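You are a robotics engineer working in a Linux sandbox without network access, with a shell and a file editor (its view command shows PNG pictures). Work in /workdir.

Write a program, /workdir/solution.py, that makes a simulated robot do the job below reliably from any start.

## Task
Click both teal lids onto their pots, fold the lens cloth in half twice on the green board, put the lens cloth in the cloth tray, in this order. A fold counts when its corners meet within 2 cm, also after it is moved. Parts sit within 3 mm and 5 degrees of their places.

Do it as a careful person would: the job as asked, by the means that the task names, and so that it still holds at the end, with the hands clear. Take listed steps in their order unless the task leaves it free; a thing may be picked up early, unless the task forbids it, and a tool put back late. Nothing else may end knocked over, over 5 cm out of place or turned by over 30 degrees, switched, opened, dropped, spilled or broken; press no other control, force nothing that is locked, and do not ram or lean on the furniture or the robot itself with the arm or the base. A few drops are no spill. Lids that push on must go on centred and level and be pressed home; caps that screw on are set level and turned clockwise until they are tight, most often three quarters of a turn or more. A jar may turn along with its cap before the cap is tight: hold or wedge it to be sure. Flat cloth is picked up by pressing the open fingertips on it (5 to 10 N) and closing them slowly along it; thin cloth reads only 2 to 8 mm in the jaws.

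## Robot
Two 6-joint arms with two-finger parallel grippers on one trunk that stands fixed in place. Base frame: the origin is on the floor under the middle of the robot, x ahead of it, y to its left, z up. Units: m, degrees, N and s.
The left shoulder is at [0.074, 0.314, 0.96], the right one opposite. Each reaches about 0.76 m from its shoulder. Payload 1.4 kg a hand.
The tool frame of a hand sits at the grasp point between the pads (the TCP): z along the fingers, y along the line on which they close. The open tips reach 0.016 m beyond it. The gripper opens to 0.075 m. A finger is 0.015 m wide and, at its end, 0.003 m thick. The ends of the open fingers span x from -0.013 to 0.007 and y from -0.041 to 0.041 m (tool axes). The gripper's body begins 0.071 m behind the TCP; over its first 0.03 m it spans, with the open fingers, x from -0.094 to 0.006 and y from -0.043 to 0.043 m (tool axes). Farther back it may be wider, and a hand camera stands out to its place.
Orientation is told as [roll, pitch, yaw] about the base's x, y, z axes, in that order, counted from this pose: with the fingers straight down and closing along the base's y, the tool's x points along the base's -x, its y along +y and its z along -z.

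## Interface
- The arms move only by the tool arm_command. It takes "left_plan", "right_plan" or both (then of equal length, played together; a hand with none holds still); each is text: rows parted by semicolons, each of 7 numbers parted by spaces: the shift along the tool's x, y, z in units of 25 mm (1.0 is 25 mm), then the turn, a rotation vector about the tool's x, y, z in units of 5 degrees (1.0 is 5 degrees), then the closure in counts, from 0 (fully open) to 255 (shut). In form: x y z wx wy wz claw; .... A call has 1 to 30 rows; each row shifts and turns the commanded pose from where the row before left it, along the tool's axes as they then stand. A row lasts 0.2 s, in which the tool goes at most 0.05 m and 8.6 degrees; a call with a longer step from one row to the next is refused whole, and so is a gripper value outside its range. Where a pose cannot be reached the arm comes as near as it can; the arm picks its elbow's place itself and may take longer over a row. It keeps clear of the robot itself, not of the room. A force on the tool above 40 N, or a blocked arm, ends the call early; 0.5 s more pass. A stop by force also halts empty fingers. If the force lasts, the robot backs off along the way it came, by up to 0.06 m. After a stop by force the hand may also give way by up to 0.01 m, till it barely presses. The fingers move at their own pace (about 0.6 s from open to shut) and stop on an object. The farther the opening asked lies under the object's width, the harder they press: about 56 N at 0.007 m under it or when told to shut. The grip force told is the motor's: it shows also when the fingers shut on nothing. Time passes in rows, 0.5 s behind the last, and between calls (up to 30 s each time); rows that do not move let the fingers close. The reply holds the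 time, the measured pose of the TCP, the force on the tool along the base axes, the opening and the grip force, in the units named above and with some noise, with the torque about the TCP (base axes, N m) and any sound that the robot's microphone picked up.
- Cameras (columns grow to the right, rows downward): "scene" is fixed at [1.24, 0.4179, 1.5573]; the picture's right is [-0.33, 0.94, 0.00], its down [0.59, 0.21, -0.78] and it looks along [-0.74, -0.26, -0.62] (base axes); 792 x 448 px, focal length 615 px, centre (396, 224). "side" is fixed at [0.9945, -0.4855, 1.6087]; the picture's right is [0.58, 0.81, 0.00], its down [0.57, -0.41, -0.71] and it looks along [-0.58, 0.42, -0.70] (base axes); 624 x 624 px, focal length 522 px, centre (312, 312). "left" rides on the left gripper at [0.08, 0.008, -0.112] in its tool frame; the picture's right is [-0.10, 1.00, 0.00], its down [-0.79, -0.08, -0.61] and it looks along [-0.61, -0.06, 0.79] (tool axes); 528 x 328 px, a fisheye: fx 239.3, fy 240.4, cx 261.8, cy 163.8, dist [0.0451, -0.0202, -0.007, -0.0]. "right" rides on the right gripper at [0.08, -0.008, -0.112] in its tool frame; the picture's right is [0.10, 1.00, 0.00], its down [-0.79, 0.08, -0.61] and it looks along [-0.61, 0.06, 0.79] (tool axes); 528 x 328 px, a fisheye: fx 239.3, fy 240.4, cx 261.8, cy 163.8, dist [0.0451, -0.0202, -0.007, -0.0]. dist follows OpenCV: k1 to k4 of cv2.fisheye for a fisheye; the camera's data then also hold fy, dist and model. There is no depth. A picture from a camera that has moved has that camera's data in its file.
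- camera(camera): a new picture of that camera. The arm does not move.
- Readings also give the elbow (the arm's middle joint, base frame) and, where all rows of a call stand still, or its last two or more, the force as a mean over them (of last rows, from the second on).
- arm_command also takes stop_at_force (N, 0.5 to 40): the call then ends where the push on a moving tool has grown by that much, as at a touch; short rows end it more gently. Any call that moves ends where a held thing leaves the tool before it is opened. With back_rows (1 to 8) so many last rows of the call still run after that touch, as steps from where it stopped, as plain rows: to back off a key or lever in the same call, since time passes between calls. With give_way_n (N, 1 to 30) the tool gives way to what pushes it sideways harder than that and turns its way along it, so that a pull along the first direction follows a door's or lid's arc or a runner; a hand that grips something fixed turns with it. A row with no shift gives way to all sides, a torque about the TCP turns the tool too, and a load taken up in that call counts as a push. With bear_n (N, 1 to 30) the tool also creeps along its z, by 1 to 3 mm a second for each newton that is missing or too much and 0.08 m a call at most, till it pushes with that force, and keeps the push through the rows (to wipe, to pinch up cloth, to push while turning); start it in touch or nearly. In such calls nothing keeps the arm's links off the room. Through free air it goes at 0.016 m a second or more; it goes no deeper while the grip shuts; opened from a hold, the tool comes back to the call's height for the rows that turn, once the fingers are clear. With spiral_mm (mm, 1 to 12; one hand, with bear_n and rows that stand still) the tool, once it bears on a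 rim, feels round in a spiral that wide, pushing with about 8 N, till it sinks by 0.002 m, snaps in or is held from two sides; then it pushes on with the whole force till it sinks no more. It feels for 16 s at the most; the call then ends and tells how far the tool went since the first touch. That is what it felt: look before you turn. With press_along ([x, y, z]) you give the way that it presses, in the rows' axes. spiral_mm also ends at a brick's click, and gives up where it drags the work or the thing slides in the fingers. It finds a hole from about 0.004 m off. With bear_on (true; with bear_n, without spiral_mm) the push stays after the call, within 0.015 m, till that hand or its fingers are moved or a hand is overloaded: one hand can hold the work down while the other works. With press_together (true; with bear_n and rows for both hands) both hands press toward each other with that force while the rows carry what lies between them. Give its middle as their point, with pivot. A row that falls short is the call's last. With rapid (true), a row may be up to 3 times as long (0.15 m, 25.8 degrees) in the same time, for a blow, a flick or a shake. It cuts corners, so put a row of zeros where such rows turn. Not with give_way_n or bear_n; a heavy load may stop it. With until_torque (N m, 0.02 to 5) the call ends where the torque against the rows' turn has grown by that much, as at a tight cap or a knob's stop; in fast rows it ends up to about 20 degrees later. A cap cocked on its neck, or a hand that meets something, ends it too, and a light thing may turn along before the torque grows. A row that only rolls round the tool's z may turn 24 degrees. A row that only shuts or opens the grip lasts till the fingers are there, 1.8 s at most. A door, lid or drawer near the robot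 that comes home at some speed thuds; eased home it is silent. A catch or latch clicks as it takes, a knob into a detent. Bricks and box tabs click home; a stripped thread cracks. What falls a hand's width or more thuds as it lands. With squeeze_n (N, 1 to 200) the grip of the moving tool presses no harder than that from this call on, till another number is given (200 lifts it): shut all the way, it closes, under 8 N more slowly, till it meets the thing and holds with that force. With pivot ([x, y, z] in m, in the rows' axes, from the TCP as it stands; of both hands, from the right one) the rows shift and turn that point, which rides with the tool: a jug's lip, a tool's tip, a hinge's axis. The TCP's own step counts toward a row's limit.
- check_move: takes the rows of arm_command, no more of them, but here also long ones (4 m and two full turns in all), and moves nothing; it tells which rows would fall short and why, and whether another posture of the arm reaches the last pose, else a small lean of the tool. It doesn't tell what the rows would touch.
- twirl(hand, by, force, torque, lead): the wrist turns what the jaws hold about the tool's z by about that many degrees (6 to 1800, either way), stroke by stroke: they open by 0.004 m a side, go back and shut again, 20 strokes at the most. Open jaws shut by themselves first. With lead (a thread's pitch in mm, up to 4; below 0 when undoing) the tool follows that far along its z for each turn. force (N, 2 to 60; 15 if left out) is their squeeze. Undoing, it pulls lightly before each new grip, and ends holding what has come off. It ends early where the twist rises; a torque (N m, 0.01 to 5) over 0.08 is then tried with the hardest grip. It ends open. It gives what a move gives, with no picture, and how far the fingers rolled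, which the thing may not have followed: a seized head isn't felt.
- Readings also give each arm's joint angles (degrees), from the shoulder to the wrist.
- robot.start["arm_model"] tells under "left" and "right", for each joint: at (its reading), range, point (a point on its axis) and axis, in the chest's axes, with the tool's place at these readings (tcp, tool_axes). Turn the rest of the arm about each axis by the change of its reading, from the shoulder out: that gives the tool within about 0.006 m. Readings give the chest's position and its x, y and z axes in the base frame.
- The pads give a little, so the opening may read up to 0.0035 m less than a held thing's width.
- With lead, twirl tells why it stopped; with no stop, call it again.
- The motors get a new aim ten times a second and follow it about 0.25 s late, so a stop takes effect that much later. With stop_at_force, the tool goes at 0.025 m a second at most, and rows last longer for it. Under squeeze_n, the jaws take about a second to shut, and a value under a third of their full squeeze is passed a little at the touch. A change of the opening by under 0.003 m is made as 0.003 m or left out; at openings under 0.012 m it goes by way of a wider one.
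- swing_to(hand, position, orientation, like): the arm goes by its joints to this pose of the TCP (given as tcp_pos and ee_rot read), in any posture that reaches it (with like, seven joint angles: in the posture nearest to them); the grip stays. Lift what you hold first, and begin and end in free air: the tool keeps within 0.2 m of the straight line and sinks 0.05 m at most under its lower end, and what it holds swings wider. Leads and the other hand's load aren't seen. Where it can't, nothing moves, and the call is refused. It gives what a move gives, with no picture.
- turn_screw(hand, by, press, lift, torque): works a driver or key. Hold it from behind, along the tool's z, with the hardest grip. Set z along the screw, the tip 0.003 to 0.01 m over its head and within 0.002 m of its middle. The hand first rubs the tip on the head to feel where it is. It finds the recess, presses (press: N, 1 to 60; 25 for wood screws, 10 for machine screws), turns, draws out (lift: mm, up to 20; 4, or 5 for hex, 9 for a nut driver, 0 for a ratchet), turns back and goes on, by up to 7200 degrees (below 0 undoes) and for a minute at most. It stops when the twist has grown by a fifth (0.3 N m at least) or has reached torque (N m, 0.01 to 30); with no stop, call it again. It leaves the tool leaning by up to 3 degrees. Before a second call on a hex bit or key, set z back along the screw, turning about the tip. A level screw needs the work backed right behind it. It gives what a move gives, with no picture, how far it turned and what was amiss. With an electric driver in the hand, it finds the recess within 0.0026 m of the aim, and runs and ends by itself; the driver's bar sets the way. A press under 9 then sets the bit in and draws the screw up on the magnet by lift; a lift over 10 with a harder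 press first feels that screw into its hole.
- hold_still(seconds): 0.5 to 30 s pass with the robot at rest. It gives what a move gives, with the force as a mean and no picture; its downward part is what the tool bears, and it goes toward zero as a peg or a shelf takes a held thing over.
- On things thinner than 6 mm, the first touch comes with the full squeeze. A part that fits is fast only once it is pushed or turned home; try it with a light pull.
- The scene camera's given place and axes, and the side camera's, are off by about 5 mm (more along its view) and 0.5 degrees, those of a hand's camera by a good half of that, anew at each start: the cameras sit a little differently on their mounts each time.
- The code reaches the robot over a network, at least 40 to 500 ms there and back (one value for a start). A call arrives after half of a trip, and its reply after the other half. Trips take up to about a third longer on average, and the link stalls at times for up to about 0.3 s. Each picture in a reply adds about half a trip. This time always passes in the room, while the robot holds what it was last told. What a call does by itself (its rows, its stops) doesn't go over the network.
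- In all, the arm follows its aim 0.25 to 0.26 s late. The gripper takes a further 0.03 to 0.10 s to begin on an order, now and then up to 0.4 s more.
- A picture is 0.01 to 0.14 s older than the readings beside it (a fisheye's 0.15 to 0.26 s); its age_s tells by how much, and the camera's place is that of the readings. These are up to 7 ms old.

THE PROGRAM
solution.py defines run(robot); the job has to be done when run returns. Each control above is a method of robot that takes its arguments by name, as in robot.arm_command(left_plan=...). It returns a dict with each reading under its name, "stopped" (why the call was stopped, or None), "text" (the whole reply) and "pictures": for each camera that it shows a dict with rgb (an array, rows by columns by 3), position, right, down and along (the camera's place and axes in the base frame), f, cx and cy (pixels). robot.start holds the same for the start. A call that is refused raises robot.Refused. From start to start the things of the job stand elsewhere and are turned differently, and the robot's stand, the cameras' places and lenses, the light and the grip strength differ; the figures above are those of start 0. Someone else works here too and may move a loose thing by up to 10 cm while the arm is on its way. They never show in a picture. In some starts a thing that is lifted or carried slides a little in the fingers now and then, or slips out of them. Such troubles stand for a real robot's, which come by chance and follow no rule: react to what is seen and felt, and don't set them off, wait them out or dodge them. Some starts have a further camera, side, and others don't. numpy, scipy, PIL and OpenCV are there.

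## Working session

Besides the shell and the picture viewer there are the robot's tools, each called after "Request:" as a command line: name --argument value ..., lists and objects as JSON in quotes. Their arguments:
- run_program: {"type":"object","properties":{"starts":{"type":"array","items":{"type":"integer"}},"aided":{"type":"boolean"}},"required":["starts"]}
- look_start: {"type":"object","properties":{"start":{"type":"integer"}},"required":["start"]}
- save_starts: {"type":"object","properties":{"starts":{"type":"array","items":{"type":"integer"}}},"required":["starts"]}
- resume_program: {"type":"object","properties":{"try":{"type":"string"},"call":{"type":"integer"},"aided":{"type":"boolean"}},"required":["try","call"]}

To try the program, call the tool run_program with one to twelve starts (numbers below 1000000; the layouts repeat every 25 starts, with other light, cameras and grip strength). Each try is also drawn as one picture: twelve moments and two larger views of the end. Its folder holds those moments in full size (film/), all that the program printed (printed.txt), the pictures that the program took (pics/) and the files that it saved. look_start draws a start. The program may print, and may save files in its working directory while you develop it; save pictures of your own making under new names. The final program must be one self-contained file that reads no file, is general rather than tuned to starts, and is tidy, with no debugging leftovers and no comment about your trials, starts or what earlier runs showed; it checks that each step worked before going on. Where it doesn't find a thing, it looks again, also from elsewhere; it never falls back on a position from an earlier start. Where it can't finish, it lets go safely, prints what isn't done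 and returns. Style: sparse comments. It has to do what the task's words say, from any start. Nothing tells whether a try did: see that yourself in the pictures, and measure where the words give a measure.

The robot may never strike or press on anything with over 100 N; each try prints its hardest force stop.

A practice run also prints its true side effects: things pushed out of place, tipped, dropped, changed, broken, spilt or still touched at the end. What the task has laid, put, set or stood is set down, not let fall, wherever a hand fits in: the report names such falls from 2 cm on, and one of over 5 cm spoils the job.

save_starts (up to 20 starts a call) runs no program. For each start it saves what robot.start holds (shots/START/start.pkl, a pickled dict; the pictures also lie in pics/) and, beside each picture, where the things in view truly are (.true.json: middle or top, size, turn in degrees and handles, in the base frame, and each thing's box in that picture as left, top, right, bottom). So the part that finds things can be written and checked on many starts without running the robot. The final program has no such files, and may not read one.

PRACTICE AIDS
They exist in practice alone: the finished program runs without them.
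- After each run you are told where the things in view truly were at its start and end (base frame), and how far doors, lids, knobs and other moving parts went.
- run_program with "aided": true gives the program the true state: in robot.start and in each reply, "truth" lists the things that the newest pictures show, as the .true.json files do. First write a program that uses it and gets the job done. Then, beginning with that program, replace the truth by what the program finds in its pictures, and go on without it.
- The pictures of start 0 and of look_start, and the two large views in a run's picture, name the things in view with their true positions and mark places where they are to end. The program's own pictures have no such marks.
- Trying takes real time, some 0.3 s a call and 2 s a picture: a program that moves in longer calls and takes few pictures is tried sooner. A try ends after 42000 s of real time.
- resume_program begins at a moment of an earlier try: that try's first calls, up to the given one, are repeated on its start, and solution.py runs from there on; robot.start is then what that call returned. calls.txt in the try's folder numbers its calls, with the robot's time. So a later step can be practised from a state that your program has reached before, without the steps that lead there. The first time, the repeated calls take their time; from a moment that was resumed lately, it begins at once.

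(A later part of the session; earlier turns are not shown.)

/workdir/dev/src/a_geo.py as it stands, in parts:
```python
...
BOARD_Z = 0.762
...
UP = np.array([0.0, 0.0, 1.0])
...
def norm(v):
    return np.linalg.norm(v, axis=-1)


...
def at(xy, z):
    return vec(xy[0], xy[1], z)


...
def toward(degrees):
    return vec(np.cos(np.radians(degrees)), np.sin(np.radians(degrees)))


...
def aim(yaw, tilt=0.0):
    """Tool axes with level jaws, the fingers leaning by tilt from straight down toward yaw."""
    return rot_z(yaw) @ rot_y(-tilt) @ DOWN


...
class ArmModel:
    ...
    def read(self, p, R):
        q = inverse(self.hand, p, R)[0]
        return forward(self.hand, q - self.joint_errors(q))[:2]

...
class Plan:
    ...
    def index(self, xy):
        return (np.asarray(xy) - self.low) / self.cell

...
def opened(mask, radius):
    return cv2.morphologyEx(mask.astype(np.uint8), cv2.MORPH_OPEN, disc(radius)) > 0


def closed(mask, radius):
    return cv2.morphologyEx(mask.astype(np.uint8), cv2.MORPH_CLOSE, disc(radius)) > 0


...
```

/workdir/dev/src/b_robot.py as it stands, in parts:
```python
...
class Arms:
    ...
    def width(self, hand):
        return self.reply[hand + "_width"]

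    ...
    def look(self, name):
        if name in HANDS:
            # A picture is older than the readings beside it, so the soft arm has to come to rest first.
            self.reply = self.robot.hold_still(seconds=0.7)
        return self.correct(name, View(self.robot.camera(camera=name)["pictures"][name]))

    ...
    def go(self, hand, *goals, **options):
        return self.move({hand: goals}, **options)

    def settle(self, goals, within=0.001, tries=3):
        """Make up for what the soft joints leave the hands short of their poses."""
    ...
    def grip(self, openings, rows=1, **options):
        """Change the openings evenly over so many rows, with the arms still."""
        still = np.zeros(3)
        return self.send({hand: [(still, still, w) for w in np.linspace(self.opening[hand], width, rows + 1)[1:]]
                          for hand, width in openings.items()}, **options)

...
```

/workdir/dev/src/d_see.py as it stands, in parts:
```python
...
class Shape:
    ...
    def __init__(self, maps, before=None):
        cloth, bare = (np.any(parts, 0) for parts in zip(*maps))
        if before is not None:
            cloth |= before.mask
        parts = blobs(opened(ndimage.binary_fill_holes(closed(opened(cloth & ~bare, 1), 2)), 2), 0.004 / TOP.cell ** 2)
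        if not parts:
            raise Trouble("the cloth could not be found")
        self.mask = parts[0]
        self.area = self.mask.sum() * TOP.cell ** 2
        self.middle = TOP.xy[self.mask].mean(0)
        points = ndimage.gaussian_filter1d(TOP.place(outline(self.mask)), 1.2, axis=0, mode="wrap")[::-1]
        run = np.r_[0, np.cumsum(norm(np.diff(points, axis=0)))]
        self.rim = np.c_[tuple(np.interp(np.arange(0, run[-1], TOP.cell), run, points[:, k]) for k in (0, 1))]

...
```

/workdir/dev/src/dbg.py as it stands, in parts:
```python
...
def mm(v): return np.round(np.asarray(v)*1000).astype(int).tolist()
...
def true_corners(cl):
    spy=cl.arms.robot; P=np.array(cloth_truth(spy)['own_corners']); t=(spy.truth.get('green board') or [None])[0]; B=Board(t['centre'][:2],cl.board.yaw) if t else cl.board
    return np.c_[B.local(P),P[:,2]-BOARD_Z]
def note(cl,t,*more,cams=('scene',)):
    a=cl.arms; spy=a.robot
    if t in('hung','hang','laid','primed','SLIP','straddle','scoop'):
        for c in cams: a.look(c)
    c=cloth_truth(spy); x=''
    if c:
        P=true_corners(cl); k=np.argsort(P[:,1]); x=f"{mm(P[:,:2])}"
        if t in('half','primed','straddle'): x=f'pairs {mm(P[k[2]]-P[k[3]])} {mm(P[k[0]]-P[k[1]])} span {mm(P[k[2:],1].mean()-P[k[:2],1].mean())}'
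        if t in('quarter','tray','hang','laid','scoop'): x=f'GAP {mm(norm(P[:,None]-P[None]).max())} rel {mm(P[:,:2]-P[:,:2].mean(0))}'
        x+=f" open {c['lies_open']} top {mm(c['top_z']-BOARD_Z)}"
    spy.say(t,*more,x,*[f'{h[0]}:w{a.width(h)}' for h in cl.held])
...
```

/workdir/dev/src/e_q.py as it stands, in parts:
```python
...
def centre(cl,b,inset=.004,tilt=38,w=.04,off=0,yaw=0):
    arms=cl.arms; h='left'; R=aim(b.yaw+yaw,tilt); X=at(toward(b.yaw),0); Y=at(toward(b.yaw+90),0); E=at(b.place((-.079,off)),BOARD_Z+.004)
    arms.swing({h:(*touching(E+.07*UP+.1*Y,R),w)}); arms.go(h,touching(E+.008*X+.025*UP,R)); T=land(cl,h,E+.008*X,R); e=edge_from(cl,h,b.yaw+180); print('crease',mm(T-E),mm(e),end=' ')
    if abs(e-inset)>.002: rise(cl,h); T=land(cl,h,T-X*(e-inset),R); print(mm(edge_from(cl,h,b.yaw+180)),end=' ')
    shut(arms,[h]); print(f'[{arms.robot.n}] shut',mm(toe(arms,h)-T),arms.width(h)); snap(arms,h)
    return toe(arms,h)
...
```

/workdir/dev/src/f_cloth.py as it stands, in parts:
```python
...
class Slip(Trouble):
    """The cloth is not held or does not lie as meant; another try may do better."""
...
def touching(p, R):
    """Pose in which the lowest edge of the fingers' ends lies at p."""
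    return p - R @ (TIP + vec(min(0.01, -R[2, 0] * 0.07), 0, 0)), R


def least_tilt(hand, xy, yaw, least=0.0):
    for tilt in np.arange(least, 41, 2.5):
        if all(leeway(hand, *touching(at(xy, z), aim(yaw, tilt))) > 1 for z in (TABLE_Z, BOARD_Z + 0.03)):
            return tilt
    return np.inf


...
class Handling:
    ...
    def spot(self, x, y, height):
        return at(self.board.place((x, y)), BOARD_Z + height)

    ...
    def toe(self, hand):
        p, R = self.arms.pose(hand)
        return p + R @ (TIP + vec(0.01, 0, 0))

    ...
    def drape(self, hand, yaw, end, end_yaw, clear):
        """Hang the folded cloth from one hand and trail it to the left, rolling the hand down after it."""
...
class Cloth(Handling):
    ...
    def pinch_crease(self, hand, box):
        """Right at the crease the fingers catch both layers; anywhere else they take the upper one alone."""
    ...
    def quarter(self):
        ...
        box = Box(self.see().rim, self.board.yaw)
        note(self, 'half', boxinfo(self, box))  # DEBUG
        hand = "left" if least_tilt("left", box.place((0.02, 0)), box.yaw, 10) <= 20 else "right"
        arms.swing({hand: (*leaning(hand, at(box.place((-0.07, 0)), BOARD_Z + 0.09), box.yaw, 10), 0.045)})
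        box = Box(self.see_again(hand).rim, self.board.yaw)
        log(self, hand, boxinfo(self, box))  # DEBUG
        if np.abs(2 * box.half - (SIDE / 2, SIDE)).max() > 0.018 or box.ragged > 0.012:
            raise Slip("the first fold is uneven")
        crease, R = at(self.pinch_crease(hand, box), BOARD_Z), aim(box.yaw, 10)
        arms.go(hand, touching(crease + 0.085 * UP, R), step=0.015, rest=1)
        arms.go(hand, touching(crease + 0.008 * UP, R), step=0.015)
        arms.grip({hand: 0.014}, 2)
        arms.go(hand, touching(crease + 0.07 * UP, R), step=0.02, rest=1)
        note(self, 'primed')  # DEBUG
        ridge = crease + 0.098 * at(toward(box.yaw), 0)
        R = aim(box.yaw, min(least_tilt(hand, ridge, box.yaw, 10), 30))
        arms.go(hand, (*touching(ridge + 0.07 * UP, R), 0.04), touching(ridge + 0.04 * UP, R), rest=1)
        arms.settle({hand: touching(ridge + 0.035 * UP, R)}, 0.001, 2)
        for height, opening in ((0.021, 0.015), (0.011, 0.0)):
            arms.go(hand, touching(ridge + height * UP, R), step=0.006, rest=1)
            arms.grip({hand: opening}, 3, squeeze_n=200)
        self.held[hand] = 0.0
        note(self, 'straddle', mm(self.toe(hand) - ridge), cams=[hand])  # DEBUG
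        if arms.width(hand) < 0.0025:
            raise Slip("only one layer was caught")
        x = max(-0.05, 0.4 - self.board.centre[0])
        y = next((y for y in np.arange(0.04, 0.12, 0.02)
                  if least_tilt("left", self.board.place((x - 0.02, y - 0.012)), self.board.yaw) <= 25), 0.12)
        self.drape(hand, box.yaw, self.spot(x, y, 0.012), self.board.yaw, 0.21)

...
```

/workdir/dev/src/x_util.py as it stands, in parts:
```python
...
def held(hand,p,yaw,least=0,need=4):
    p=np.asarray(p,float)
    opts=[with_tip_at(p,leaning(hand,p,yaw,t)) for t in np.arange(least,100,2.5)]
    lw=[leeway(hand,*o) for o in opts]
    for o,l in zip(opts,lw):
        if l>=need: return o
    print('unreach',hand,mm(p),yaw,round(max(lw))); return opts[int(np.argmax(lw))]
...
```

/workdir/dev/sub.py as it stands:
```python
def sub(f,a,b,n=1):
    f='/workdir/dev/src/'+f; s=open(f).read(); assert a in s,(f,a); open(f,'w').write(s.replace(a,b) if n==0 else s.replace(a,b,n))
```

View /workdir/dev/s1.png

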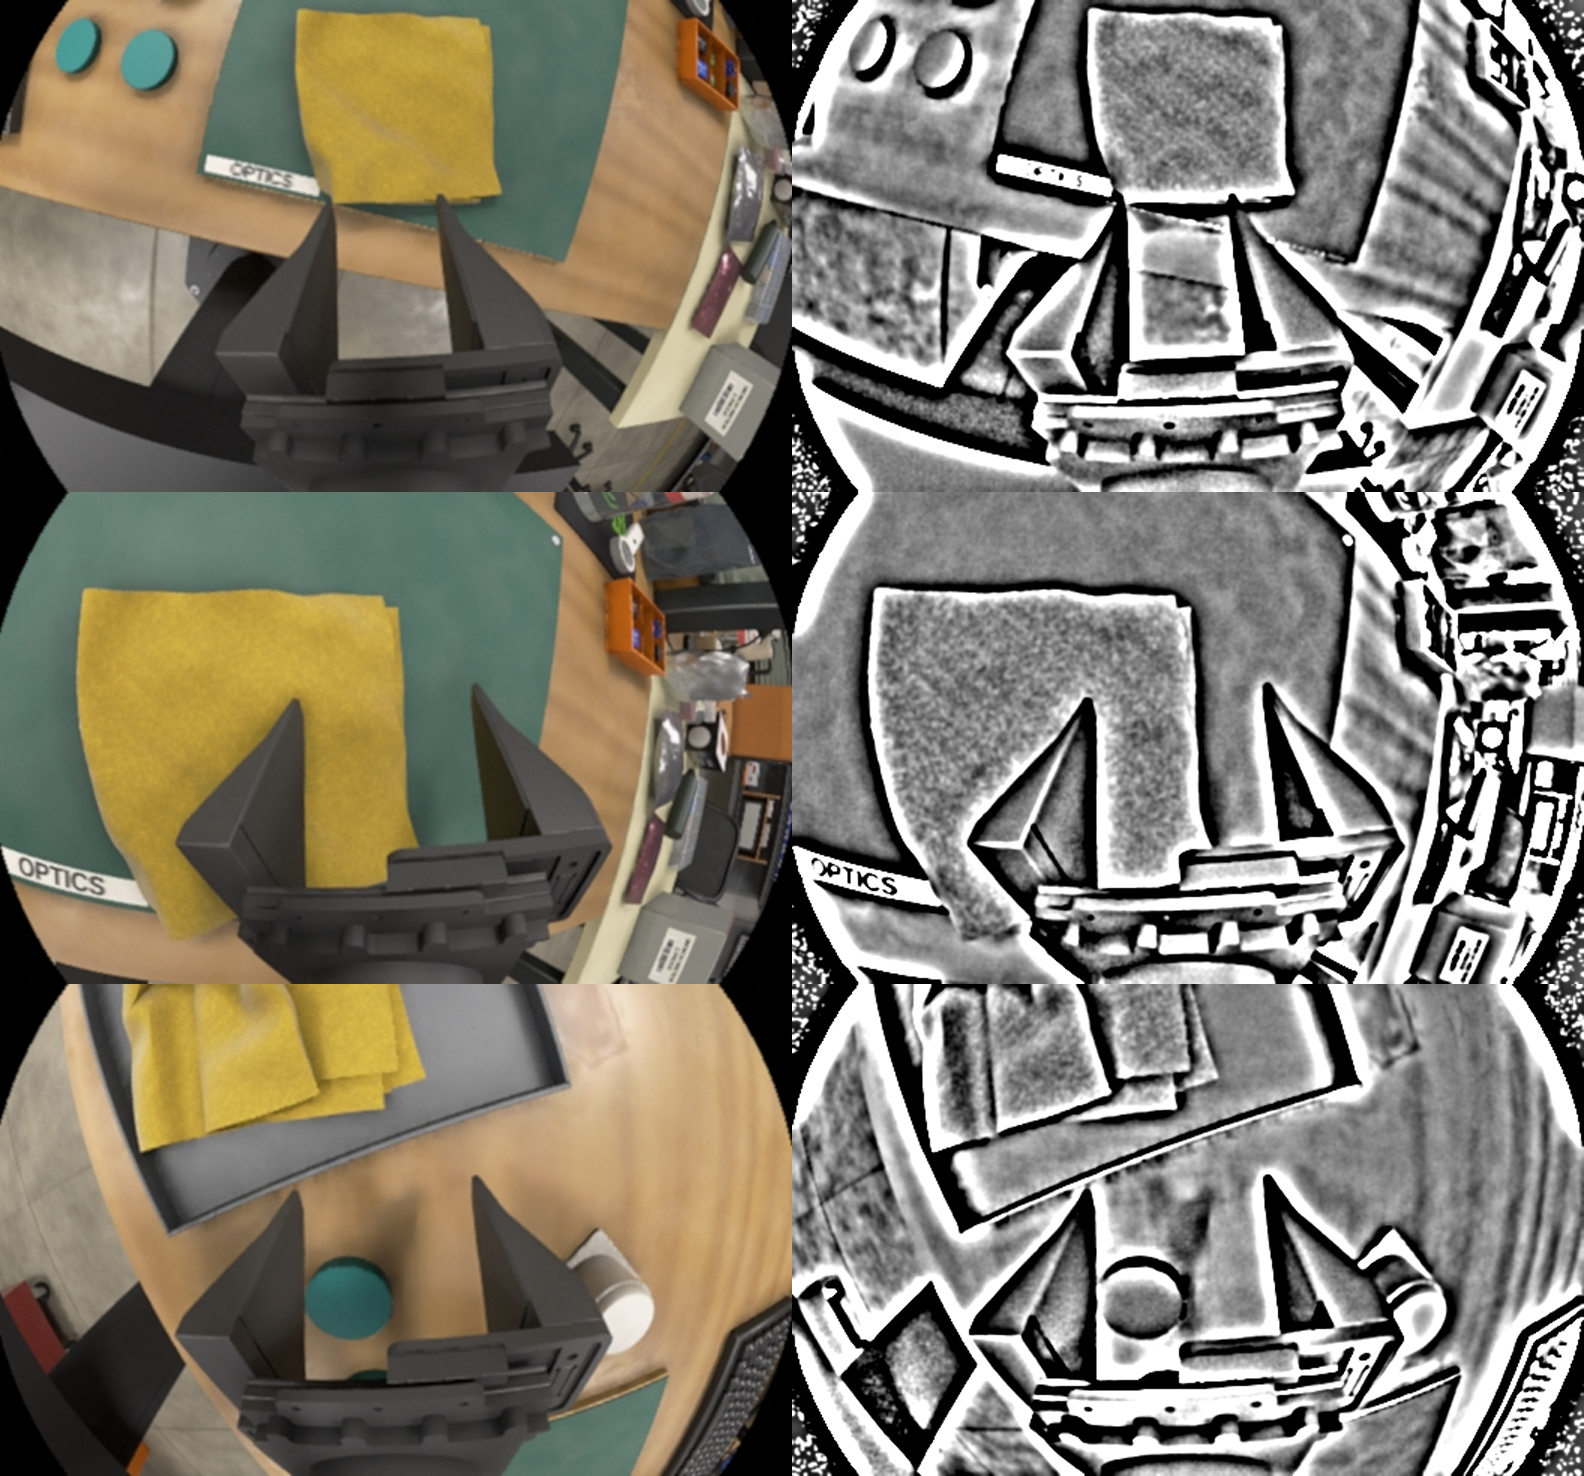

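```bash
cd /workdir/dev && cp src/f_cloth.py src/f_old5.py && python3 - <<'E'
from sub import sub
sub('d_see.py',"closed(opened(cloth & ~bare, 1), 2)), 2)","closed(opened(cloth & ~bare, 2), 2)), 2)")
sub('f_cloth.py','''        crease, R = at(self.pinch_crease(hand, box), BOARD_Z), aim(box.yaw, 10)
        arms.go(hand, touching(crease + 0.085 * UP, R), step=0.015, rest=1)
''','''        self.raise_ridge(hand, box, at(self.pinch_crease(hand, box), BOARD_Z))
        self.held[hand] = 0.0
        if arms.width(hand) < 0.0023:
            raise Slip("only one layer was caught")
        x = max(-0.05, 0.4 - self.board.centre[0])
        y = next((y for y in np.arange(0.04, 0.15, 0.02)
                  if least_tilt("left", self.board.place((x - 0.02, y - 0.012)), self.board.yaw) <= 17.5), 0.15)
        self.drape(hand, box.yaw, self.spot(x, y, 0.012), self.board.yaw, 0.21)

    def raise_ridge(self, hand, box, crease):
        arms, R = self.arms, aim(box.yaw, 10)
        arms.go(hand, touching(crease + 0.085 * UP, R), step=0.015, rest=1)
''')
s=open('src/f_cloth.py').read()
a=s.index('''        self.held[hand] = 0.0
        note(self, 'straddle\''''); b=s.index('    # ------------------------------------------------------------ putting away')
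s=s[:a]+'''        note(self, 'straddle', mm(self.toe(hand) - ridge), arms.width(hand), cams=[hand])  # DEBUG

'''+s[b:]
open('src/f_cloth.py','w').write(s)
sub('dbg.py',"""f"GAP""","""f"GAP""") if 0 else None
sub('dbg.py',"""x=f'GAP {mm(norm(P[:,None]-P[None]).max())} rel {mm(P[:,:2]-P[:,:2].mean(0))}'""","""Q=P[getattr(cl,'order',[0,1,2,3])]; x=f'GAP {mm(norm(P[:,None]-P[None]).max())} rel {mm((Q-Q.mean(0))[:,:3 if t=="hang" else 2])}'.replace(' ','').replace('GAP','GAP ').replace('rel',' rel')""")
E
cat > src/g_var.py <<'E'

class Var(Cloth):
    stops=(.035,.065,.09); rise=.045; low=.012; gape=.015; pics=True
    def halve(s):
        P=true_corners(s); k=np.argsort(P[:,0]); near,far=[sorted(j,key=lambda i:P[i,1]) for j in(k[:2],k[2:])]
        s.order=[far[0],near[0],near[1],far[1]]; super().halve()
    def raise_ridge(s,hand,box,crease):
        if not s.stops: return super().raise_ridge(hand,box,crease)
        arms=s.arms; out=at(toward(box.yaw),0); place=crease; R=aim(box.yaw,10)
        for x in s.stops:
            arms.go(hand,touching(place+s.rise*UP,R),step=.015,rest=1); s.pics and arms.look('scene')
            arms.go(hand,touching(place+.018*UP,R),step=.012); arms.grip({hand:s.gape},2)
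            arms.go(hand,touching(place+s.low*UP,R),step=.008); s.pics and arms.look(hand)
            place=crease+x*out; R=aim(box.yaw,min(least_tilt(hand,place,box.yaw,10),30))
            arms.go(hand,touching(place+s.low*UP,R),step=.01,rest=1); arms.settle({hand:touching(place+s.low*UP,R)},.0015,1); s.pics and arms.look(hand)
            arms.grip({hand:0.},3,squeeze_n=200)
            note(s,'straddle',mm(s.toe(hand)-place),arms.width(hand),cams=[hand] if s.pics else [])
E
./x 'cl=Var(arms,board); cl.quarter(); cl.see(); note(cl,"quarter")' g_var.py; grep -n "def raise_ridge" -A22 src/f_cloth.py
```

```text
built
388:    def raise_ridge(self, hand, box, crease):
389-        arms, R = self.arms, aim(box.yaw, 10)
390-        arms.go(hand, touching(crease + 0.085 * UP, R), step=0.015, rest=1)
391-        arms.go(hand, touching(crease + 0.008 * UP, R), step=0.015)
392-        arms.grip({hand: 0.014}, 2)
393-        arms.go(hand, touching(crease + 0.07 * UP, R), step=0.02, rest=1)
394-        note(self, 'primed')  # DEBUG
395-        ridge = crease + 0.098 * at(toward(box.yaw), 0)
396-        R = aim(box.yaw, min(least_tilt(hand, ridge, box.yaw, 10), 30))
397-        arms.go(hand, (*touching(ridge + 0.07 * UP, R), 0.04), touching(ridge + 0.04 * UP, R), rest=1)
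398-        arms.settle({hand: touching(ridge + 0.035 * UP, R)}, 0.001, 2)
399-        for height, opening in ((0.021, 0.015), (0.011, 0.0)):
400-            arms.go(hand, touching(ridge + height * UP, R), step=0.006, rest=1)
401-            arms.grip({hand: opening}, 3, squeeze_n=200)
402-        note(self, 'straddle', mm(self.toe(hand) - ridge), arms.width(hand), cams=[hand])  # DEBUG
403-
404-    # ------------------------------------------------------------ putting away
405-
406-    def scoop(self, box):
407-        """The outer finger sweeps the folded edge, with all its layers, against the inner one, which stays."""
408-        arms, hand, out, still = self.arms, "left", at(toward(box.yaw + 90), 0), np.zeros(3)
409-        middle, width = at(box.place((0, box.half[1] - 0.014)), BOARD_Z), 0.047
410-        R = aim(box.yaw, min(least_tilt(hand, middle, box.yaw, 10), 40))
```

Request:
resume_program --try "086_start3" --call 102 --aided true

```text
start 3: the program crashed; ended at 282 s after 58 calls; force stops 0; side effects: optics cloth is still touched; picture: runs/087_start3/film.png
truly, at the start (base frame, m): lens pad holder middle [0.497, 0.203, 0.774], turned -100.0 degrees; teal lid middle [0.386, 0.254, 0.756], turned -82.0 degrees; teal lid middle [0.368, 0.176, 0.756], turned -77.0 degrees; lens cloth middle [0.407, -0.404, 0.773], its own corners [[0.504, -0.349, 0.755], [0.487, -0.452, 0.751], [0.443, -0.432, 0.76], [0.308, -0.344, 0.751]], 25% lying open; green board top [0.461, -0.084, 0.762], turned -91.0 degrees; cloth tray top [0.391, 0.478, 0.754], turned -93.0 degrees; cloth tray middle [0.391, 0.478, 0.76], turned -93.0 degrees; green board middle [0.461, -0.084, 0.756], turned -91.0 degrees; memory chip middle [0.604, 0.594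, 0.757], turned -90.0 degrees; microchip middle [0.604, 0.646, 0.757], turned -90.0 degrees
truly, at the end (base frame, m): lens pad holder middle [0.497, 0.203, 0.774], turned -100.0 degrees; teal lid middle [0.386, 0.254, 0.756], turned -82.0 degrees; teal lid middle [0.368, 0.176, 0.756], turned -77.0 degrees; lens cloth middle [0.458, -0.084, 0.768], its own corners [[0.527, 0.07, 0.763], [0.511, 0.059, 0.763], [0.504, -0.231, 0.763], [0.506, -0.236, 0.763]], 42% lying open; green board top [0.461, -0.084, 0.762], turned -91.0 degrees; cloth tray top [0.391, 0.478, 0.754], turned -93.0 degrees; green board middle [0.461, -0.084, 0.756], turned -91.0 degrees; cloth tray middle [0.391, 0.478, 0.76], turned -93.0 degrees; cordless keyboard middle [0.795, -0.075, 0.764], turned -92.0 degrees; relay middle [0.599, -0.396, 0.765], turned -82.0 degrees; relay middle [0.635, -0.391, 0.765], turned -82.0 degrees; water bottle middle [0.748, -0.312, 0.864], turned -125.0 degrees; open parts tray middle [0.625, -0.435, 0.767], turned -82.0 degrees; bottle cap middle [0.748, -0.312, 0.971], turned -125.0 degrees; capacitor middle [0.614, -0.479, 0.77], turned -82.0 degrees; capacitor middle [0.647, -0.474, 0.77], turned -82.0 degrees
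Traceback (most recent call last):
  File "solution.py", line 1624, in run
    arms,board=begin(robot); cl=Cloth(arms,board); cl=Var(arms,board); cl.quarter(); cl.see(); note(cl,"quarter")
                                                                       ~~~~~~~~~~^^
  File "solution.py", line 1465, in quarter
    raise Slip("only one layer was caught")
<run_path>.Slip: only one layer was caught
```

```bash
cd /workdir/dev && cut -c1-200 ../runs/087_start3/notes.txt; W=.45 PX=330 python3 v.py crop 4 330 87_3:25-70
```

```text
[1] t200 half box[163, 311] at[-22, 1] yaw-0 rag6 wx[167, 163] wy[316, 308] pairs [-2, -8, -1] [-1, -2, 0] span 312 open 0.49 top 13
[4] t205    right box[155, 314] at[-15, 1] yaw1 rag6 wx[152, 161] wy[320, 312]
[13] t216    crease gap 4.3 [-2, 0, 0]
[16] t227    crease w 0.0073
[30] t244 straddle [0, 1, 12] 0.0017 pairs [2, -5, 0] [4, -2, -1] span 304 open 0.45 top 25
[44] t261 straddle [0, 0, 13] 0.0018 pairs [-5, -8, 0] [-1, 0, 1] span 303 open 0.44 top 26
[58] t282 straddle [1, 0, 12] 0.0021 pairs [-16, -11, 0] [2, -5, 0] span 298 open 0.42 top 28
```

View /workdir/dev/s1.png

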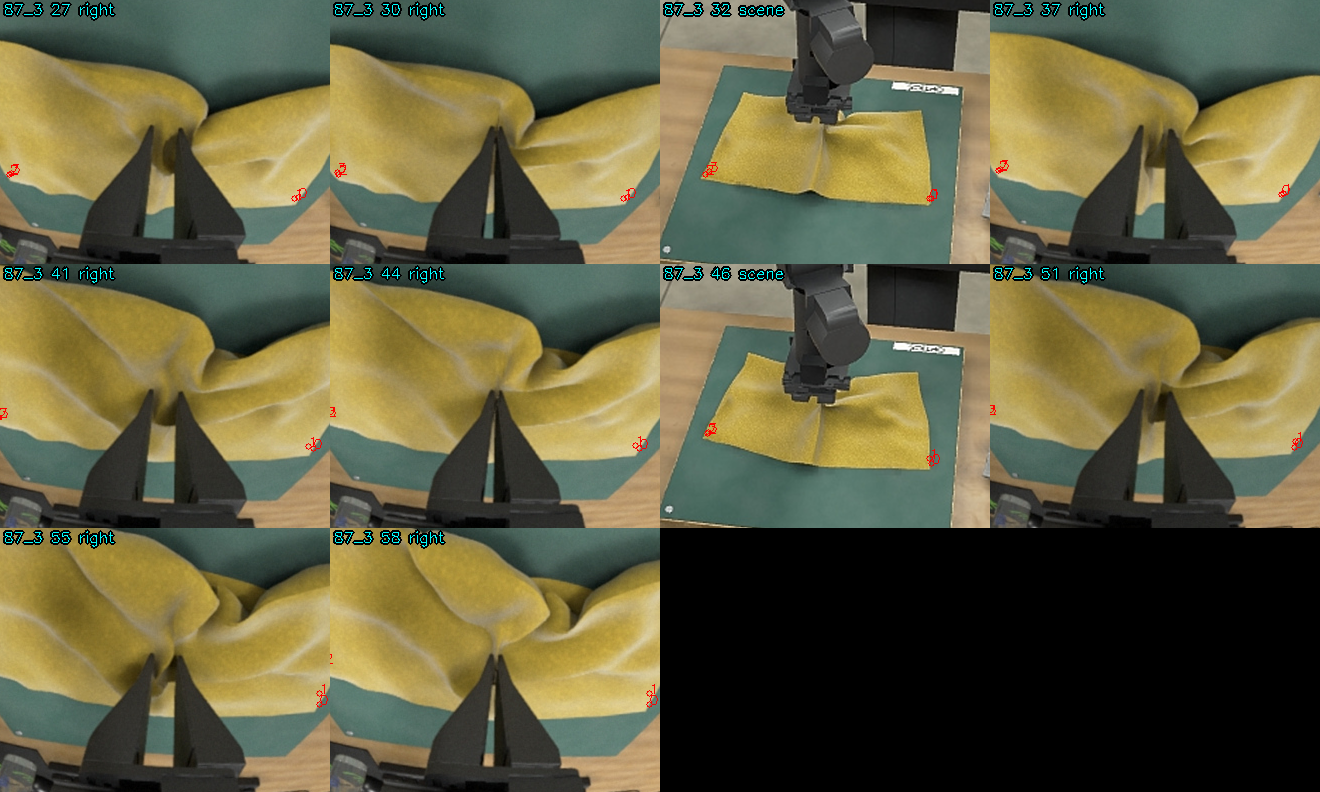

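```bash
cd /workdir/runs; ls 045_start*; for r in $(ls -d 03[6-9]_* 04[2-9]_* 05*_* 06*_* 07*_* 080* 081*); do echo "== $r: $(cat $r/printed.txt | tr '\n' '|' | cut -c1-520)"; done | cut -c1-480 | head -52
```

```text
calls.txt
film.png
log.jsonl
printed.txt
solution.py
== 036_start0: [1] t0 start [[516, 33, 763], [512, 34, 764], [518, -32, 763], [548, -17, 763]] open 0.31 top 0.79|   rel [[-8, 28], [-12, 30], [-6, -37], [24, -22]]|[8] bite left yaw -2 off [0, 0, 3] [0, 2, 3] w 0.0029 |[11] t177.4 bit [[516, 33, 763], [512, 35, 763], [513, -28, 763], [541, -8, 763]] open 0.28 top 0.812 l[457, 125, 786] w0.0029|   rel [[-4, 25], [-8, 27], [-7, -36], [21, -16]]|[13] t180.1 up [[485, 247, 770], [484, 230, 793], [491, 208, 751], [516, 207, 755]]
== 037_start0: [6] bite right yaw -2 off [0, 1, 4] [1, 1, 4] w 0.0018 |[10] t138.9 up [[493, 112, 771], [496, 121, 763], [459, -141, 763], [473, -128, 764]] open 0.32 top 0.882 r[416, -3, 873] w0.0018|[12] t140.9 down [[493, 113, 771], [496, 121, 763], [459, -141, 763], [472, -128, 764]] open 0.34 top 0.817 r[392, -2, 803] w0.0018|[17] t152.0 ridge [[493, 113, 771], [496, 121, 763], [459, -141, 763], [472, -128, 764]] open 0.34 top 0.819|[24] bite right yaw -2 off [2, 1, 3] [
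== 038_start0: [1] t0 flat [[555, 180, 762], [320, 127, 758], [301, -136, 774], [571, -137, 763]] open 0.83 top 0.786|[8] t106.0 pinch left yaw -87 want 93 tilt 0 off [-1, -1, 3] [-0. -0.  8.] w 0.0018|[8] t106.0 pinch right yaw -267 want 93 tilt 0 off [2, 1, 3] [-0.  0.  8.] w 0.0016|[13] t115.4 laid [[513, 136, 780], [511, 131, 764], [518, -159, 763], [478, -171, 764]] open 0.51 top 0.783 l[370, 131, 773] w0.0018 r[355, -136, 772] w0.0016|[18] t123.2 half [[513, 136, 780], 
== 039_start0: 0 {} (([[16, 33, 13], [1, 1, 2]], 20, 0.5), [5, 5], 304)|32 {'roll': 0} (([[-5, -14, 1], [0, 0, 1]], 13, 0.5), [9, 3], 318)|64 {'inset': 0.01, 'width': 0.04} (([[-4, 20, 8], [-2, 3, 1]], 16, 0.5), [1, 3], 317)|95 {'extra': 0.02} (([[28, -27, 0], [-2, -21, 0]], 16, 0.53), [13, 4], 318)|126 {'shake': 1, 'run': 1.6} (([[11, 26, 0], [1, 4, 0]], 12, 0.51), [3, 4], 316)|159 {} (([[17, -22, 0], [-3, -12, 0]], 17, 0.5), [12, 5], 316)|  closing stopped [0.0137, 0.0113]|
== 042_start4: far edge [[77, 165], [77, 165], [81, -152], [82, -150]] [85, 162]|  [10] pinch left yaw 4 tilt 38 off [3, -3, 7] w 0.002|[14] t174 pinch [[-12, 143], [0, 155], [4, -158], [1, -133]] open 0.41 top 31 l:w0.002|[17] t176 drag [[-17, 140], [-5, 151], [4, -154], [-2, -125]] open 0.41 top 46 l:w0.002|[20] t177 drag [[-31, 131], [-18, 141], [-1, -146], [-10, -117]] open 0.39 top 49 l:w0.002|[23] t178 drag [[-31, 131], [-18, 141], [-1, -146], [-10, -117]] open 0.39 top
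== 043_start4: [8] scoop left off [0, 1, 4] [-5, 0, 4] w 0.0048 |[8] scoop right off [-1, -1, 1] [10, 0, 3] w 0.0078 |[11] t173 up [[18, 143], [21, 143], [11, -150], [8, -141]] open 0.42 top 35 l:w0.0017 r:w0.002|[14] t176 hang [[27, -23], [16, -75], [14, -131], [22, -124]] open 0.14 top 212 l:w0.0017 r:w0.002|[16] t179 quarter GAP 59 rel [[8, 32], [-18, 16], [7, -27], [2, -23]] open 0.24 top 28 l:w0.0017 r:w0.002|[20] t186 quarter GAP 59 rel [[8, 33], [-17, 16], [7, -26], [1
== 044_start4: [7] scoop right off [-2, 2, 6] [-3, 15, 6] w 0.0048 |[10] t172 flip [[9, 116], [21, 159], [19, -158], [25, -140]] open 0.48 top 86 r:w0.0017|[12] t174 flip [[20, 14], [10, 156], [19, -158], [25, -140]] open 0.4 top 134 r:w0.0017|[14] t176 flip [[20, -82], [62, 27], [19, -158], [25, -140]] open 0.34 top 101 r:w0.0017|[16] t177 flip [[18, -138], [63, 31], [19, -158], [25, -141]] open 0.33 top 32 r:w0.0017|[18] t179 quarter GAP 194 rel [[-12, -41], [21, 135], [-7,
== 046_start4:   far corner [543, 69] 93 [294, 326]   far corner [547, -254] 95 [326, 262] across 304|  closing stopped [0.0122, 0.0095]|  [12] pinch left yaw -89 tilt 0.0 off [-2, -2, 7] w 0.002|  [12] pinch right yaw 91 tilt 0.0 off [0, 0, 4] w 0.002|[20] t153 half pairs [-13, -19, 0] [-1, -1, -1] open 0.5 top 11|overhang 19|[26] hover off [0, 1, -2] [0.2 0.1 0.2] w 0.0303|[29] touch off [0, 0, 4] [-0.1  0.2 -0.1] w 0.0303|[38] in off [0, 0, 0] [-0.   0.1  0.1] w 0.0303|[41
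== 047_start4: [18] scoop [[-2, 1, 5], 0, 0, 0, 0, 0] 1 w 0.002|[30] t186 quarter GAP 119 rel [[3, 16], [-53, 53], [25, -36], [26, -33]] open 0.23 top 30|[35] t191 quarter GAP 122 rel [[12, -35], [-59, 64], [24, -13], [24, -16]] open 0.27 top 34|
== 048_start4: leeway {'left': 67, 'right': 37} edge -1 edge -1 [14] scoop [[1, 0, 4], [-1, -1, 2]] [(1, 0.0), (3, 0.0017)]|[25] t186 quarter GAP 314 rel [[-3, 41], [-8, 170], [22, -143], [-12, -68]] open 0.29 top 44|[30] t194 quarter GAP 314 rel [[-6, 44], [-6, 172], [24, -141], [-11, -75]] open 0.29 top 44|
== 049_start4: leeway {'left': 36, 'right': 50} edge -1 edge -4 [15] scoop [[1, 1, 3], [0, 0, 5]] [(2, 0.0031), (-1, 0.0048)]|[25] t190 quarter GAP 183 rel [[19, -4], [-98, 82], [38, -41], [41, -36]] open 0.22 top 27|[30] t199 quarter GAP 176 rel [[35, -5], [-103, 75], [33, -37], [37, -32]] open 0.23 top 28|
== 050_start4: leeway {'left': 37, 'right': 50} edge -1 edge -4 [14] scoop [[1, 1, 3], [-1, -1, 5]] [(2, 0.0017), (2, 0.0014)]|free end [[-8, 167], [103, 12]] -47|[25] t188 quarter GAP 226 rel [[49, 26], [-109, -102], [-31, 109], [90, -34]] open 0.28 top 48|[30] t200 quarter GAP 230 rel [[49, 28], [-108, -105], [-32, 111], [91, -34]] open 0.29 top 50|
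== 051_start4: leeway {'left': 67, 'right': 37} edge -1 edge 0 [17] scoop [[0, 1, 4], [1, -1, 2]] [(4, 0.0), (0, 0.0041)]|  STOP 21 stopped in row 3 (left hand): the held thing left the tool; the commanded pose is now the  [0.0, 0.0041]|[30] t192 quarter GAP 164 rel [[-60, 80], [19, -1], [12, -21], [30, -56]] open 0.28 top 45|[35] t199 quarter GAP 171 rel [[-72, 81], [22, -4], [19, -20], [31, -55]] open 0.31 top 45|
== 052_start4: leeway {'left': 38, 'right': 50} edge -1 edge -3 [17] scoop [[-1, 1, 2], [-1, -1, 5]] [(5, 0.0034), (1, 0.0082)]|free end [[102, 25], [104, 36]] -103|[30] t194 quarter GAP 54 rel [[-30, 2], [-15, -4], [23, 6], [23, -5]] open 0.26 top 30|[35] t201 quarter GAP 57 rel [[-33, 5], [-10, -1], [22, 5], [22, -7]] open 0.27 top 27|
== 053_start4: box [174, 168] at [-66, -107] yaw -5.0 fill 0.93|leeway {'right': 60} edge 8 [15] scoop [[0, 0, 4], 'stop'] [(7, 0.0027)]|[28] t229 quarter GAP 45 rel [[-11, 25], [-4, -1], [10, -13], [6, -10]] open 0.25 top 34|box [170, 189] at [-61, -12] yaw 4.9 fill 0.85|leeway {'right': 57} edge -2 [42] scoop [[-2, 1, 3]] [(10, 0.0041)]|[55] t266 quarter GAP 115 rel [[-60, 18], [40, -38], [43, 11], [-22, 8]] open 0.21 top 47|box [158, 173] at [-66, 7] yaw 3.8 fill 0.81|
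== 054_start4: leeway {'right': 37} edge 0 [14] scoop [[-2, 0, 1]] [(2, 0.0041)]|ridge [57, 41, 150] 0.0|[32] t200 quarter GAP 58 rel [[-1, 27], [-4, 28], [2, -27], [4, -28]] open 0.18 top 55|[37] t207 quarter GAP 51 rel [[-17, 16], [-2, 28], [9, -22], [10, -22]] open 0.21 top 56|box [144, 225] at [-117, -38] yaw -0.7 fill 0.67|
== 055_start4: leeway {'right': 35} edge 0 [14] scoop [[0, -1, 2]] [(-1, 0.0048)]|ridge [60, 43, 153] 0.0|  STOP 25 stopped in row 1 (left hand): the arm was blocked (arm near the other arm); the commanded  [0.0, 0.0041]|[32] t195 quarter GAP 299 rel [[-10, 147], [-12, 148], [10, -150], [11, -146]] open 0.45 top 37|[37] t203 quarter GAP 314 rel [[-16, 155], [-14, 150], [9, -158], [20, -146]] open 0.49 top 17|box [170, 326] at [-57, -2] yaw 0.7 fill 0.95|
== 056_start4: leeway {'right': 36} edge 0 [13] scoop [[-1, 0, 5]] [(0, 0.002)]|[24] t185 quarter GAP 65 rel [[-2, 13], [-19, 31], [9, -23], [10, -20]] open 0.23 top 33|[29] t191 quarter GAP 40 rel [[5, 2], [-14, 9], [4, 0], [5, -10]] open 0.23 top 32|box [170, 159] at [-49, -105] yaw -1.8 fill 0.88|
== 057_start4: leeway {'right': 39} edge 1 [14] scoop [[-2, 1, 5], 'stop'] [(5, 0.002)]|free end [[60, 30], [92, 172]]|[26] t192 quarter GAP 159 rel [[19, -9], [-98, 18], [29, -76], [51, 66]] open 0.23 top 41|[31] t199 quarter GAP 163 rel [[26, -13], [-101, 19], [29, -78], [47, 72]] open 0.24 top 36|box [176, 198] at [-58, 86] yaw -5.0 fill 0.75|
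== 058_start4: leeway {'left': 38, 'right': 50} edge -1 edge -3 [17] scoop [[1, 1, 2], [0, 0, 5]] [(6, 0.0037), (-4, 0.0017)]|[29] t190 quarter GAP 186 rel [[16, 0], [-107, 68], [46, -37], [46, -30]] open 0.2 top 23|[34] t204 quarter GAP 188 rel [[31, -27], [-122, 65], [45, -22], [45, -16]] open 0.24 top 38|
== 059_start4: overhang 19|[7] touch off [0, -1, 1] w 0.0241 | [14] in off [0, 0, 0] w 0.0241 | [17] in off [-1, 2, -1] w 0.0241 | [20] in off [0, 0, 1] w 0.0241 | [23] in off [-1, -1, 0] w 0.0241 | [25] shut off [2, 3, 4] w 0.0017 | |[37] t187 quarter GAP 195 rel [[-1, 52], [-14, 32], [48, -130], [-33, 46]] open 0.31 top 41|[42] t198 quarter GAP 199 rel [[-5, 56], [-17, 25], [45, -134], [-22, 53]] open 0.32 top 40|box [181, 224] at [-57, 18] yaw 4.5 fill 0.81|
== 060_start4: ridge [1, 2, 10] 0.002|20 [34, 1, 1, 1] 0.002|ridge [-2, -2, 5] 0.002|32 [1, 1, 1, 52] 0.002|
== 061_start4: every row is in reach|0 20 10 0/0:36:21 -25/0:37:21 -40/0:37:21 -55/0:36:21 0/25:36:21 0/40:36:21 0/55:29:21 -25/25:49:21|left hand would fall short: row 2 (row 2: the arm would meet the other arm; short by 0.06 m and 0.0 degrees; another posture of the arm reaches the last pose)|right hand would fall short: row 2 (row 2: the arm would meet the other arm; short by 0.061 m and 0.0 degrees; another posture of the arm reaches the last pose)|left hand would fall sh
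== 062_start4: edge 6 on top [1, 2, 6] dragged [-3, 2, 7] on strip [0, 0, 4] [23] shut [-2, 0, 6] 0.0|crease -10 [32] shut [-26, 64, 74] 0.0|[43] t203 quarter GAP 317 rel [[-10, 154], [-12, 158], [11, -158], [12, -154]] open 0.5 top 18|[48] t210 quarter GAP 317 rel [[-10, 154], [-12, 158], [11, -158], [12, -154]] open 0.5 top 18|box [171, 324] at [-59, -5] yaw -1.0 fill 0.95|
== 063_start4: left hand would fall short: row 5, 6, 7, 8, 9 (row 5: the arm would meet the robot's body; short by 0.012 m and 0.0 degrees; another posture of the arm reaches the last pose)|0 38 0 12/0:0 25/0:0 12/30:0 25/30:0 25/45:0|-20 38 0 12/0:0 25/0:0 12/30:0 25/30:0 25/45:0|0 38 -25 12/0:0 25/0:0 12/30:0 25/30:0 25/45:0|0 25 -35 12/0:0 25/0:0 12/30:0 25/30:0 25/45:0|
== 064_start4: 0 38 0 18/0:0.11? 30/0:0.15a 18/30:0.11? 30/30:0.13a 30/45:0.11?|-20 38 0 18/0:0.11? 30/0:0.15a 18/30:0.11? 30/30:0.11? 30/45:0.11?|0 25 0 18/0:0.17a 30/0:0a 18/30:0.11? 30/30:0a 30/45:0.11?|0 38 -25 18/0:0.11? 30/0:0.11? 18/30:0.11? 30/30:0.11? 30/45:0.11?|0 25 -35 18/0:0.11? 30/0:0.11? 18/30:0.11? 30/30:0.11? 30/45:0.11?|y 0 0/38/0:0.32 0/38/0.2:0.28 0/20/0:0.30 -25/38/0:0.32 -25/38/0.2:0.28|y -0.1 0/38/0:0.32 0/38/0.2:0.28 0/20/0:0.30 -25/38/0:0.32 -25/38/0.
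== 066_start4:   far corner [543, 69] 93 [294, 326]   far corner [547, -254] 95 [326, 262] across 304|  [10] pinch left yaw -89 tilt 0.0 off [-2, -1, 7] w 0.002|  [10] pinch right yaw 91 tilt 0.0 off [3, 0, 3] w 0.0071|[18] t146 half pairs [-19, -19, 0] [-27, -6, 0] open 0.5 top 17|resume 18|top [-12, -2, 2] edge 26 (6, 30) strip [0, 1, 2] edge 3 [46] shut [0, 3, 3] 0.0017|crease [7, 1, 3] -16 -11 [68] shut [-1, 0, 1] 0.0102|  STOP 75 stopped in row 2 (left hand): the arm was
== 067_start4: top [-12, -1, 2] edge 11 (5, 12)(8, 15) strip [0, 1, 2] edge 2 [27] shut [0, 2, 3] 0.0|hang [[-4, 147, 0], [-15, 161, 0], [8, -155, 0], [9, -152, 1]] z 1|[38] t199 quarter GAP 317 rel [[-5, 149], [-14, 160], [9, -156], [10, -153]] open 0.5 top 18|[43] t206 quarter GAP 317 rel [[-7, 152], [-14, 159], [9, -157], [10, -154]] open 0.5 top 18|box [172, 323] at [-58, -4] yaw -1.3 fill 0.96|
== 068_start4: top [-12, 0, 2] edge 9 (5, 13)(10, 17)(16, 24) strip [1, 1, 1] edge 4 [32] shut [0, 0, 2] 0.002|hang [[-6, -8, 1], [-23, 1, 0], [23, 17, -16], [7, -10, 16]] z 80|[43] t198 quarter GAP 60 rel [[17, 31], [-15, 14], [10, -24], [-11, -22]] open 0.24 top 41|[48] t205 quarter GAP 53 rel [[18, 25], [-18, 14], [11, -19], [-10, -20]] open 0.24 top 37|box [163, 175] at [-9, 17] yaw 28.7 fill 0.89|
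== 069_start4: dragged 10  [[-13, 153, 0], [-10, 158, -1], [13, -158, -1], [11, -153, 1]] z 2|e7.1 k-0.9 z6 e2.0 k-0.3 z6 e5.0 k0.3 z6 e6.0 k-0.3 z7 [56] shut [-2, -3, 2] 0.0017|held [[-7, 139, 0], [-15, 157, 0], [8, -160, 0], [13, -137, 0]] z 1|hang [[15, -90, 40], [-18, 201, -37], [-15, -38, -37], [18, -73, 34]] z 38|[67] t224 quarter GAP 241 rel [[30, 8], [-23, 116], [-20, -125], [15, 2]] open 0.26 top 52|[72] t236 quarter GAP 241 rel [[30, 6], [-23, 118], [-20, -123], [15
== 070_start4: crease [12, 1, 1] 14 0 1 [23] shut [0, 0, 0] 0.0024|held [[-12, 154, 0], [-10, 155, -1], [12, -156, -1], [8, -154, 0]] z 2|hang [[17, -6, 6], [1, -2, -6], [2, -4, -8], [-21, 11, 10]] z 11|[39] t195 quarter GAP 49 rel [[21, 8], [4, -3], [2, -6], [-28, 2]] open 0.26 top 24|[44] t202 quarter GAP 49 rel [[21, 8], [4, -3], [2, -6], [-28, 2]] open 0.27 top 23|box [188, 163] at [-66, 4] yaw -29.6 fill 0.91|
== 071_start4: crease [11, 1, 1] 13 0 -3 [21] shut [2, 5, 1] 0.0|held [[-12, 157, 0], [-12, 158, -1], [11, -158, -1], [12, -156, 0]] z 2|up [[-12, 157, 0], [-12, 158, -1], [11, -158, -1], [12, -156, 0]] z 2|hang [[-12, 157, 0], [-12, 158, -1], [11, -158, -1], [12, -156, 0]] z 2|[42] t200 quarter GAP 317 rel [[-12, 157], [-12, 158], [11, -158], [12, -156]] open 0.5 top 18|box [171, 323] at [-58, -3] yaw -1.5 fill 0.96|
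== 072_start4: crease [13, 2, 1] 14 0 [13] shut [3, -2, 1] 0.0017|held [[-15, 151, 0], [-11, 157, -1], [18, -158, -1], [9, -148, 1]] z 2|up [[31, -3, 13], [-34, 10, -13], [-27, 1, -19], [32, -10, 20]] z 47|hang [[35, -8, 14], [-36, 15, -14], [-32, 4, -20], [34, -11, 21]] z 43|[34] t193 quarter GAP 82 rel [[33, 16], [-42, -7], [-29, -20], [37, 12]] open 0.25 top 29|box [171, 194] at [-50, 24] yaw 39.0 fill 0.79|
== 073_start4: crease [13, 2, 1] 14 0 2 [20] shut [0, 0, 0] 0.0024|held [[-11, 154, 0], [-9, 155, -1], [11, -156, -1], [7, -153, 0]] z 2|up [[-16, 1, 1], [-1, -3, -2], [4, 1, -4], [13, 1, 4]] z 62|hang [[-10, 3, 1], [-2, -2, -3], [2, 1, -4], [9, -1, 5]] z 59|[41] t205 quarter GAP 52 rel [[-31, 5], [-1, -2], [11, -4], [21, 1]] open 0.22 top 28|box [160, 170] at [-24, 30] yaw -31.5 fill 0.84|
== 074_start4: crease [12, 1, 1] 14 0 3 [21] shut [-1, 1, 0] 0.002|held [[-12, 154, 0], [-10, 155, -1], [13, -156, -1], [9, -154, 0]] z 2|primed [[-11, 150, 0], [-9, 150, -1], [12, -152, -1], [8, -149, 0]] z 2|[36] ridge [3, -2, 8] 0.0031|held [[-2, 128, 0], [-9, 129, 0], [1, -137, 0], [10, -119, 0]] z 1|hang [[1, -2, -1], [-39, 5, 7], [22, 4, -12], [18, -8, 7]] z 71|[47] t212 quarter GAP 30 rel [[-2, 6], [-17, 4], [6, -16], [12, 6]] open 0.24 top 36|[52] t219 quarter GAP 30 
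== 075_start4: crease [12, 1, 1] 14 0 2 [20] shut [0, -1, 0] 0.002|held [[-12, 154, 0], [-10, 155, -1], [14, -156, -1], [10, -154, 0]] z 2|primed [[-9, 130, 0], [-8, 131, -1], [11, -132, -1], [7, -129, 0]] z 2|[34] ridge [0, 1, 8] 0.0027|held [[-1, 103, 0], [-16, 128, 0], [6, -127, 0], [10, -105, 0]] z 1|hang [[3, 13, 12], [-5, -3, -13], [0, -2, -11], [2, -7, 13]] z 60|[45] t208 quarter GAP 26 rel [[-2, 13], [-3, -12], [2, -11], [3, 10]] open 0.22 top 44|[50] t220 quarter GAP
== 076_start4: crease [14, 2, 1] 15 0 3 [22] shut [-1, 1, 0] 0.0|held [[-12, 156, 0], [-10, 156, 0], [13, -157, 0], [9, -154, 1]] z 1|primed [[-12, 156, 0], [-10, 156, 0], [13, -157, 0], [9, -154, 1]] z 1|[37] ridge [0, 0, 20] 0.0|held [[-12, 156, 0], [-10, 156, 0], [13, -157, 0], [9, -154, 1]] z 1|hang [[-12, 156, 0], [-10, 156, 0], [13, -157, 0], [9, -154, 1]] z 1|[48] t207 quarter GAP 314 rel [[-12, 156], [-10, 156], [13, -157], [9, -154]] open 0.49 top 18|[53] t214 quarte
== 077_start4: crease [9, 1, 1] 11 crease [5, 1, 1] 7 crease [2, 1, 1] 4 [33] shut [-1, 1, 0] 0.0017|held [[-11, 153, 0], [-6, 157, -1], [10, -156, -1], [5, -153, 0]] z 2|primed [[-11, 142, 0], [-6, 148, -1], [12, -147, -1], [6, -143, 0]] z 2|[47] ridge [1, -1, 18] 0.0017|held [[-12, 138, 0], [-7, 144, -1], [11, -146, -1], [8, -138, 0]] z 2|hang [[51, -43, 17], [-101, 108, -20], [-9, -31, -23], [58, -33, 26]] z 24|[58] t213 quarter GAP 174 rel [[45, 4], [-99, 57], [-18, -85],
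== 078_start4: [8] ridge [-2, -1, 13] 0.0034|held [[-9, 118, 0], [-10, 122, 0], [8, -132, 0], [12, -108, 0]] z 1|hang [[-9, 9, -5], [0, -1, -7], [6, 1, -8], [4, -9, 19]] z 71|[19] t203 quarter GAP 26 rel [[-12, -6], [-1, -4], [7, -5], [5, 14]] open 0.21 top 48|[24] t210 quarter GAP 45 rel [[-14, -11], [-3, -9], [5, -9], [10, 27]] open 0.27 top 30|box [174, 176] at [-46, 41] yaw 13.4 fill 0.92|
== 079_start4: [7] [0, 1, 18] w0.015 [[-9, 130, 0], [-8, 131, -1], [11, -132, -1], [7, -129, 0]] z 2|[10] [0, 2, 10] w0.0031 [[-10, 126, 0], [-10, 126, -1], [11, -128, -1], [8, -126, 0]] z 2|hang [[-3, 8, 0], [5, 2, -1], [6, 2, 0], [-6, -11, 2]] z 60|laid [[-7, 1, 0], [0, -3, 0], [6, 1, 0], [3, 2, 1]] z 1|[22] t215 quarter GAP 37 rel [[-11, -9], [-3, -9], [3, -5], [10, 21]] open 0.27 top 35|box [177, 170] at [-43, 43] yaw 10.5 fill 0.92|
== 080_start4: hang [[-4, 11, 0], [3, -1, -2], [6, 1, 2], [-6, -10, 1]] z 64|laid [[-7, -1, -1], [-2, -3, 0], [8, 3, -1], [2, 2, 1]] z 2|[14] t216 quarter GAP 16 rel [[-8, -1], [-2, -3], [8, 3], [2, 2]] open 0.26 top 38|box [177, 165] at [-77, -44] yaw 11.7 fill 0.92|
== 081_start4: box [175, 165] at [-76, -44] yaw 12.0 fill 0.93|leeway {'left': 23} edge 3 [14] scoop [[0, -1, 7]] [(10, 0.0051)]|held [[-5, -1, -1], [1, -4, 0], [9, 1, -1], [-4, 5, 3]] z 2|hang [[-5, 3, -4], [0, 1, -5], [0, 3, -1], [6, -8, 9]] z 89|hang [[-2, 6, -2], [2, 1, -3], [3, 2, -1], [-2, -10, 6]] z 38|laid [[-8, 0, -1], [-1, -2, -1], [6, -2, -1], [2, 5, 1]] z -6|[29] t256 tray GAP 14 rel [[-8, -1], [0, -3], [6, -2], [2, 5]] open 0.26 top 19|[[50, -53], [58, -55], [64,
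```

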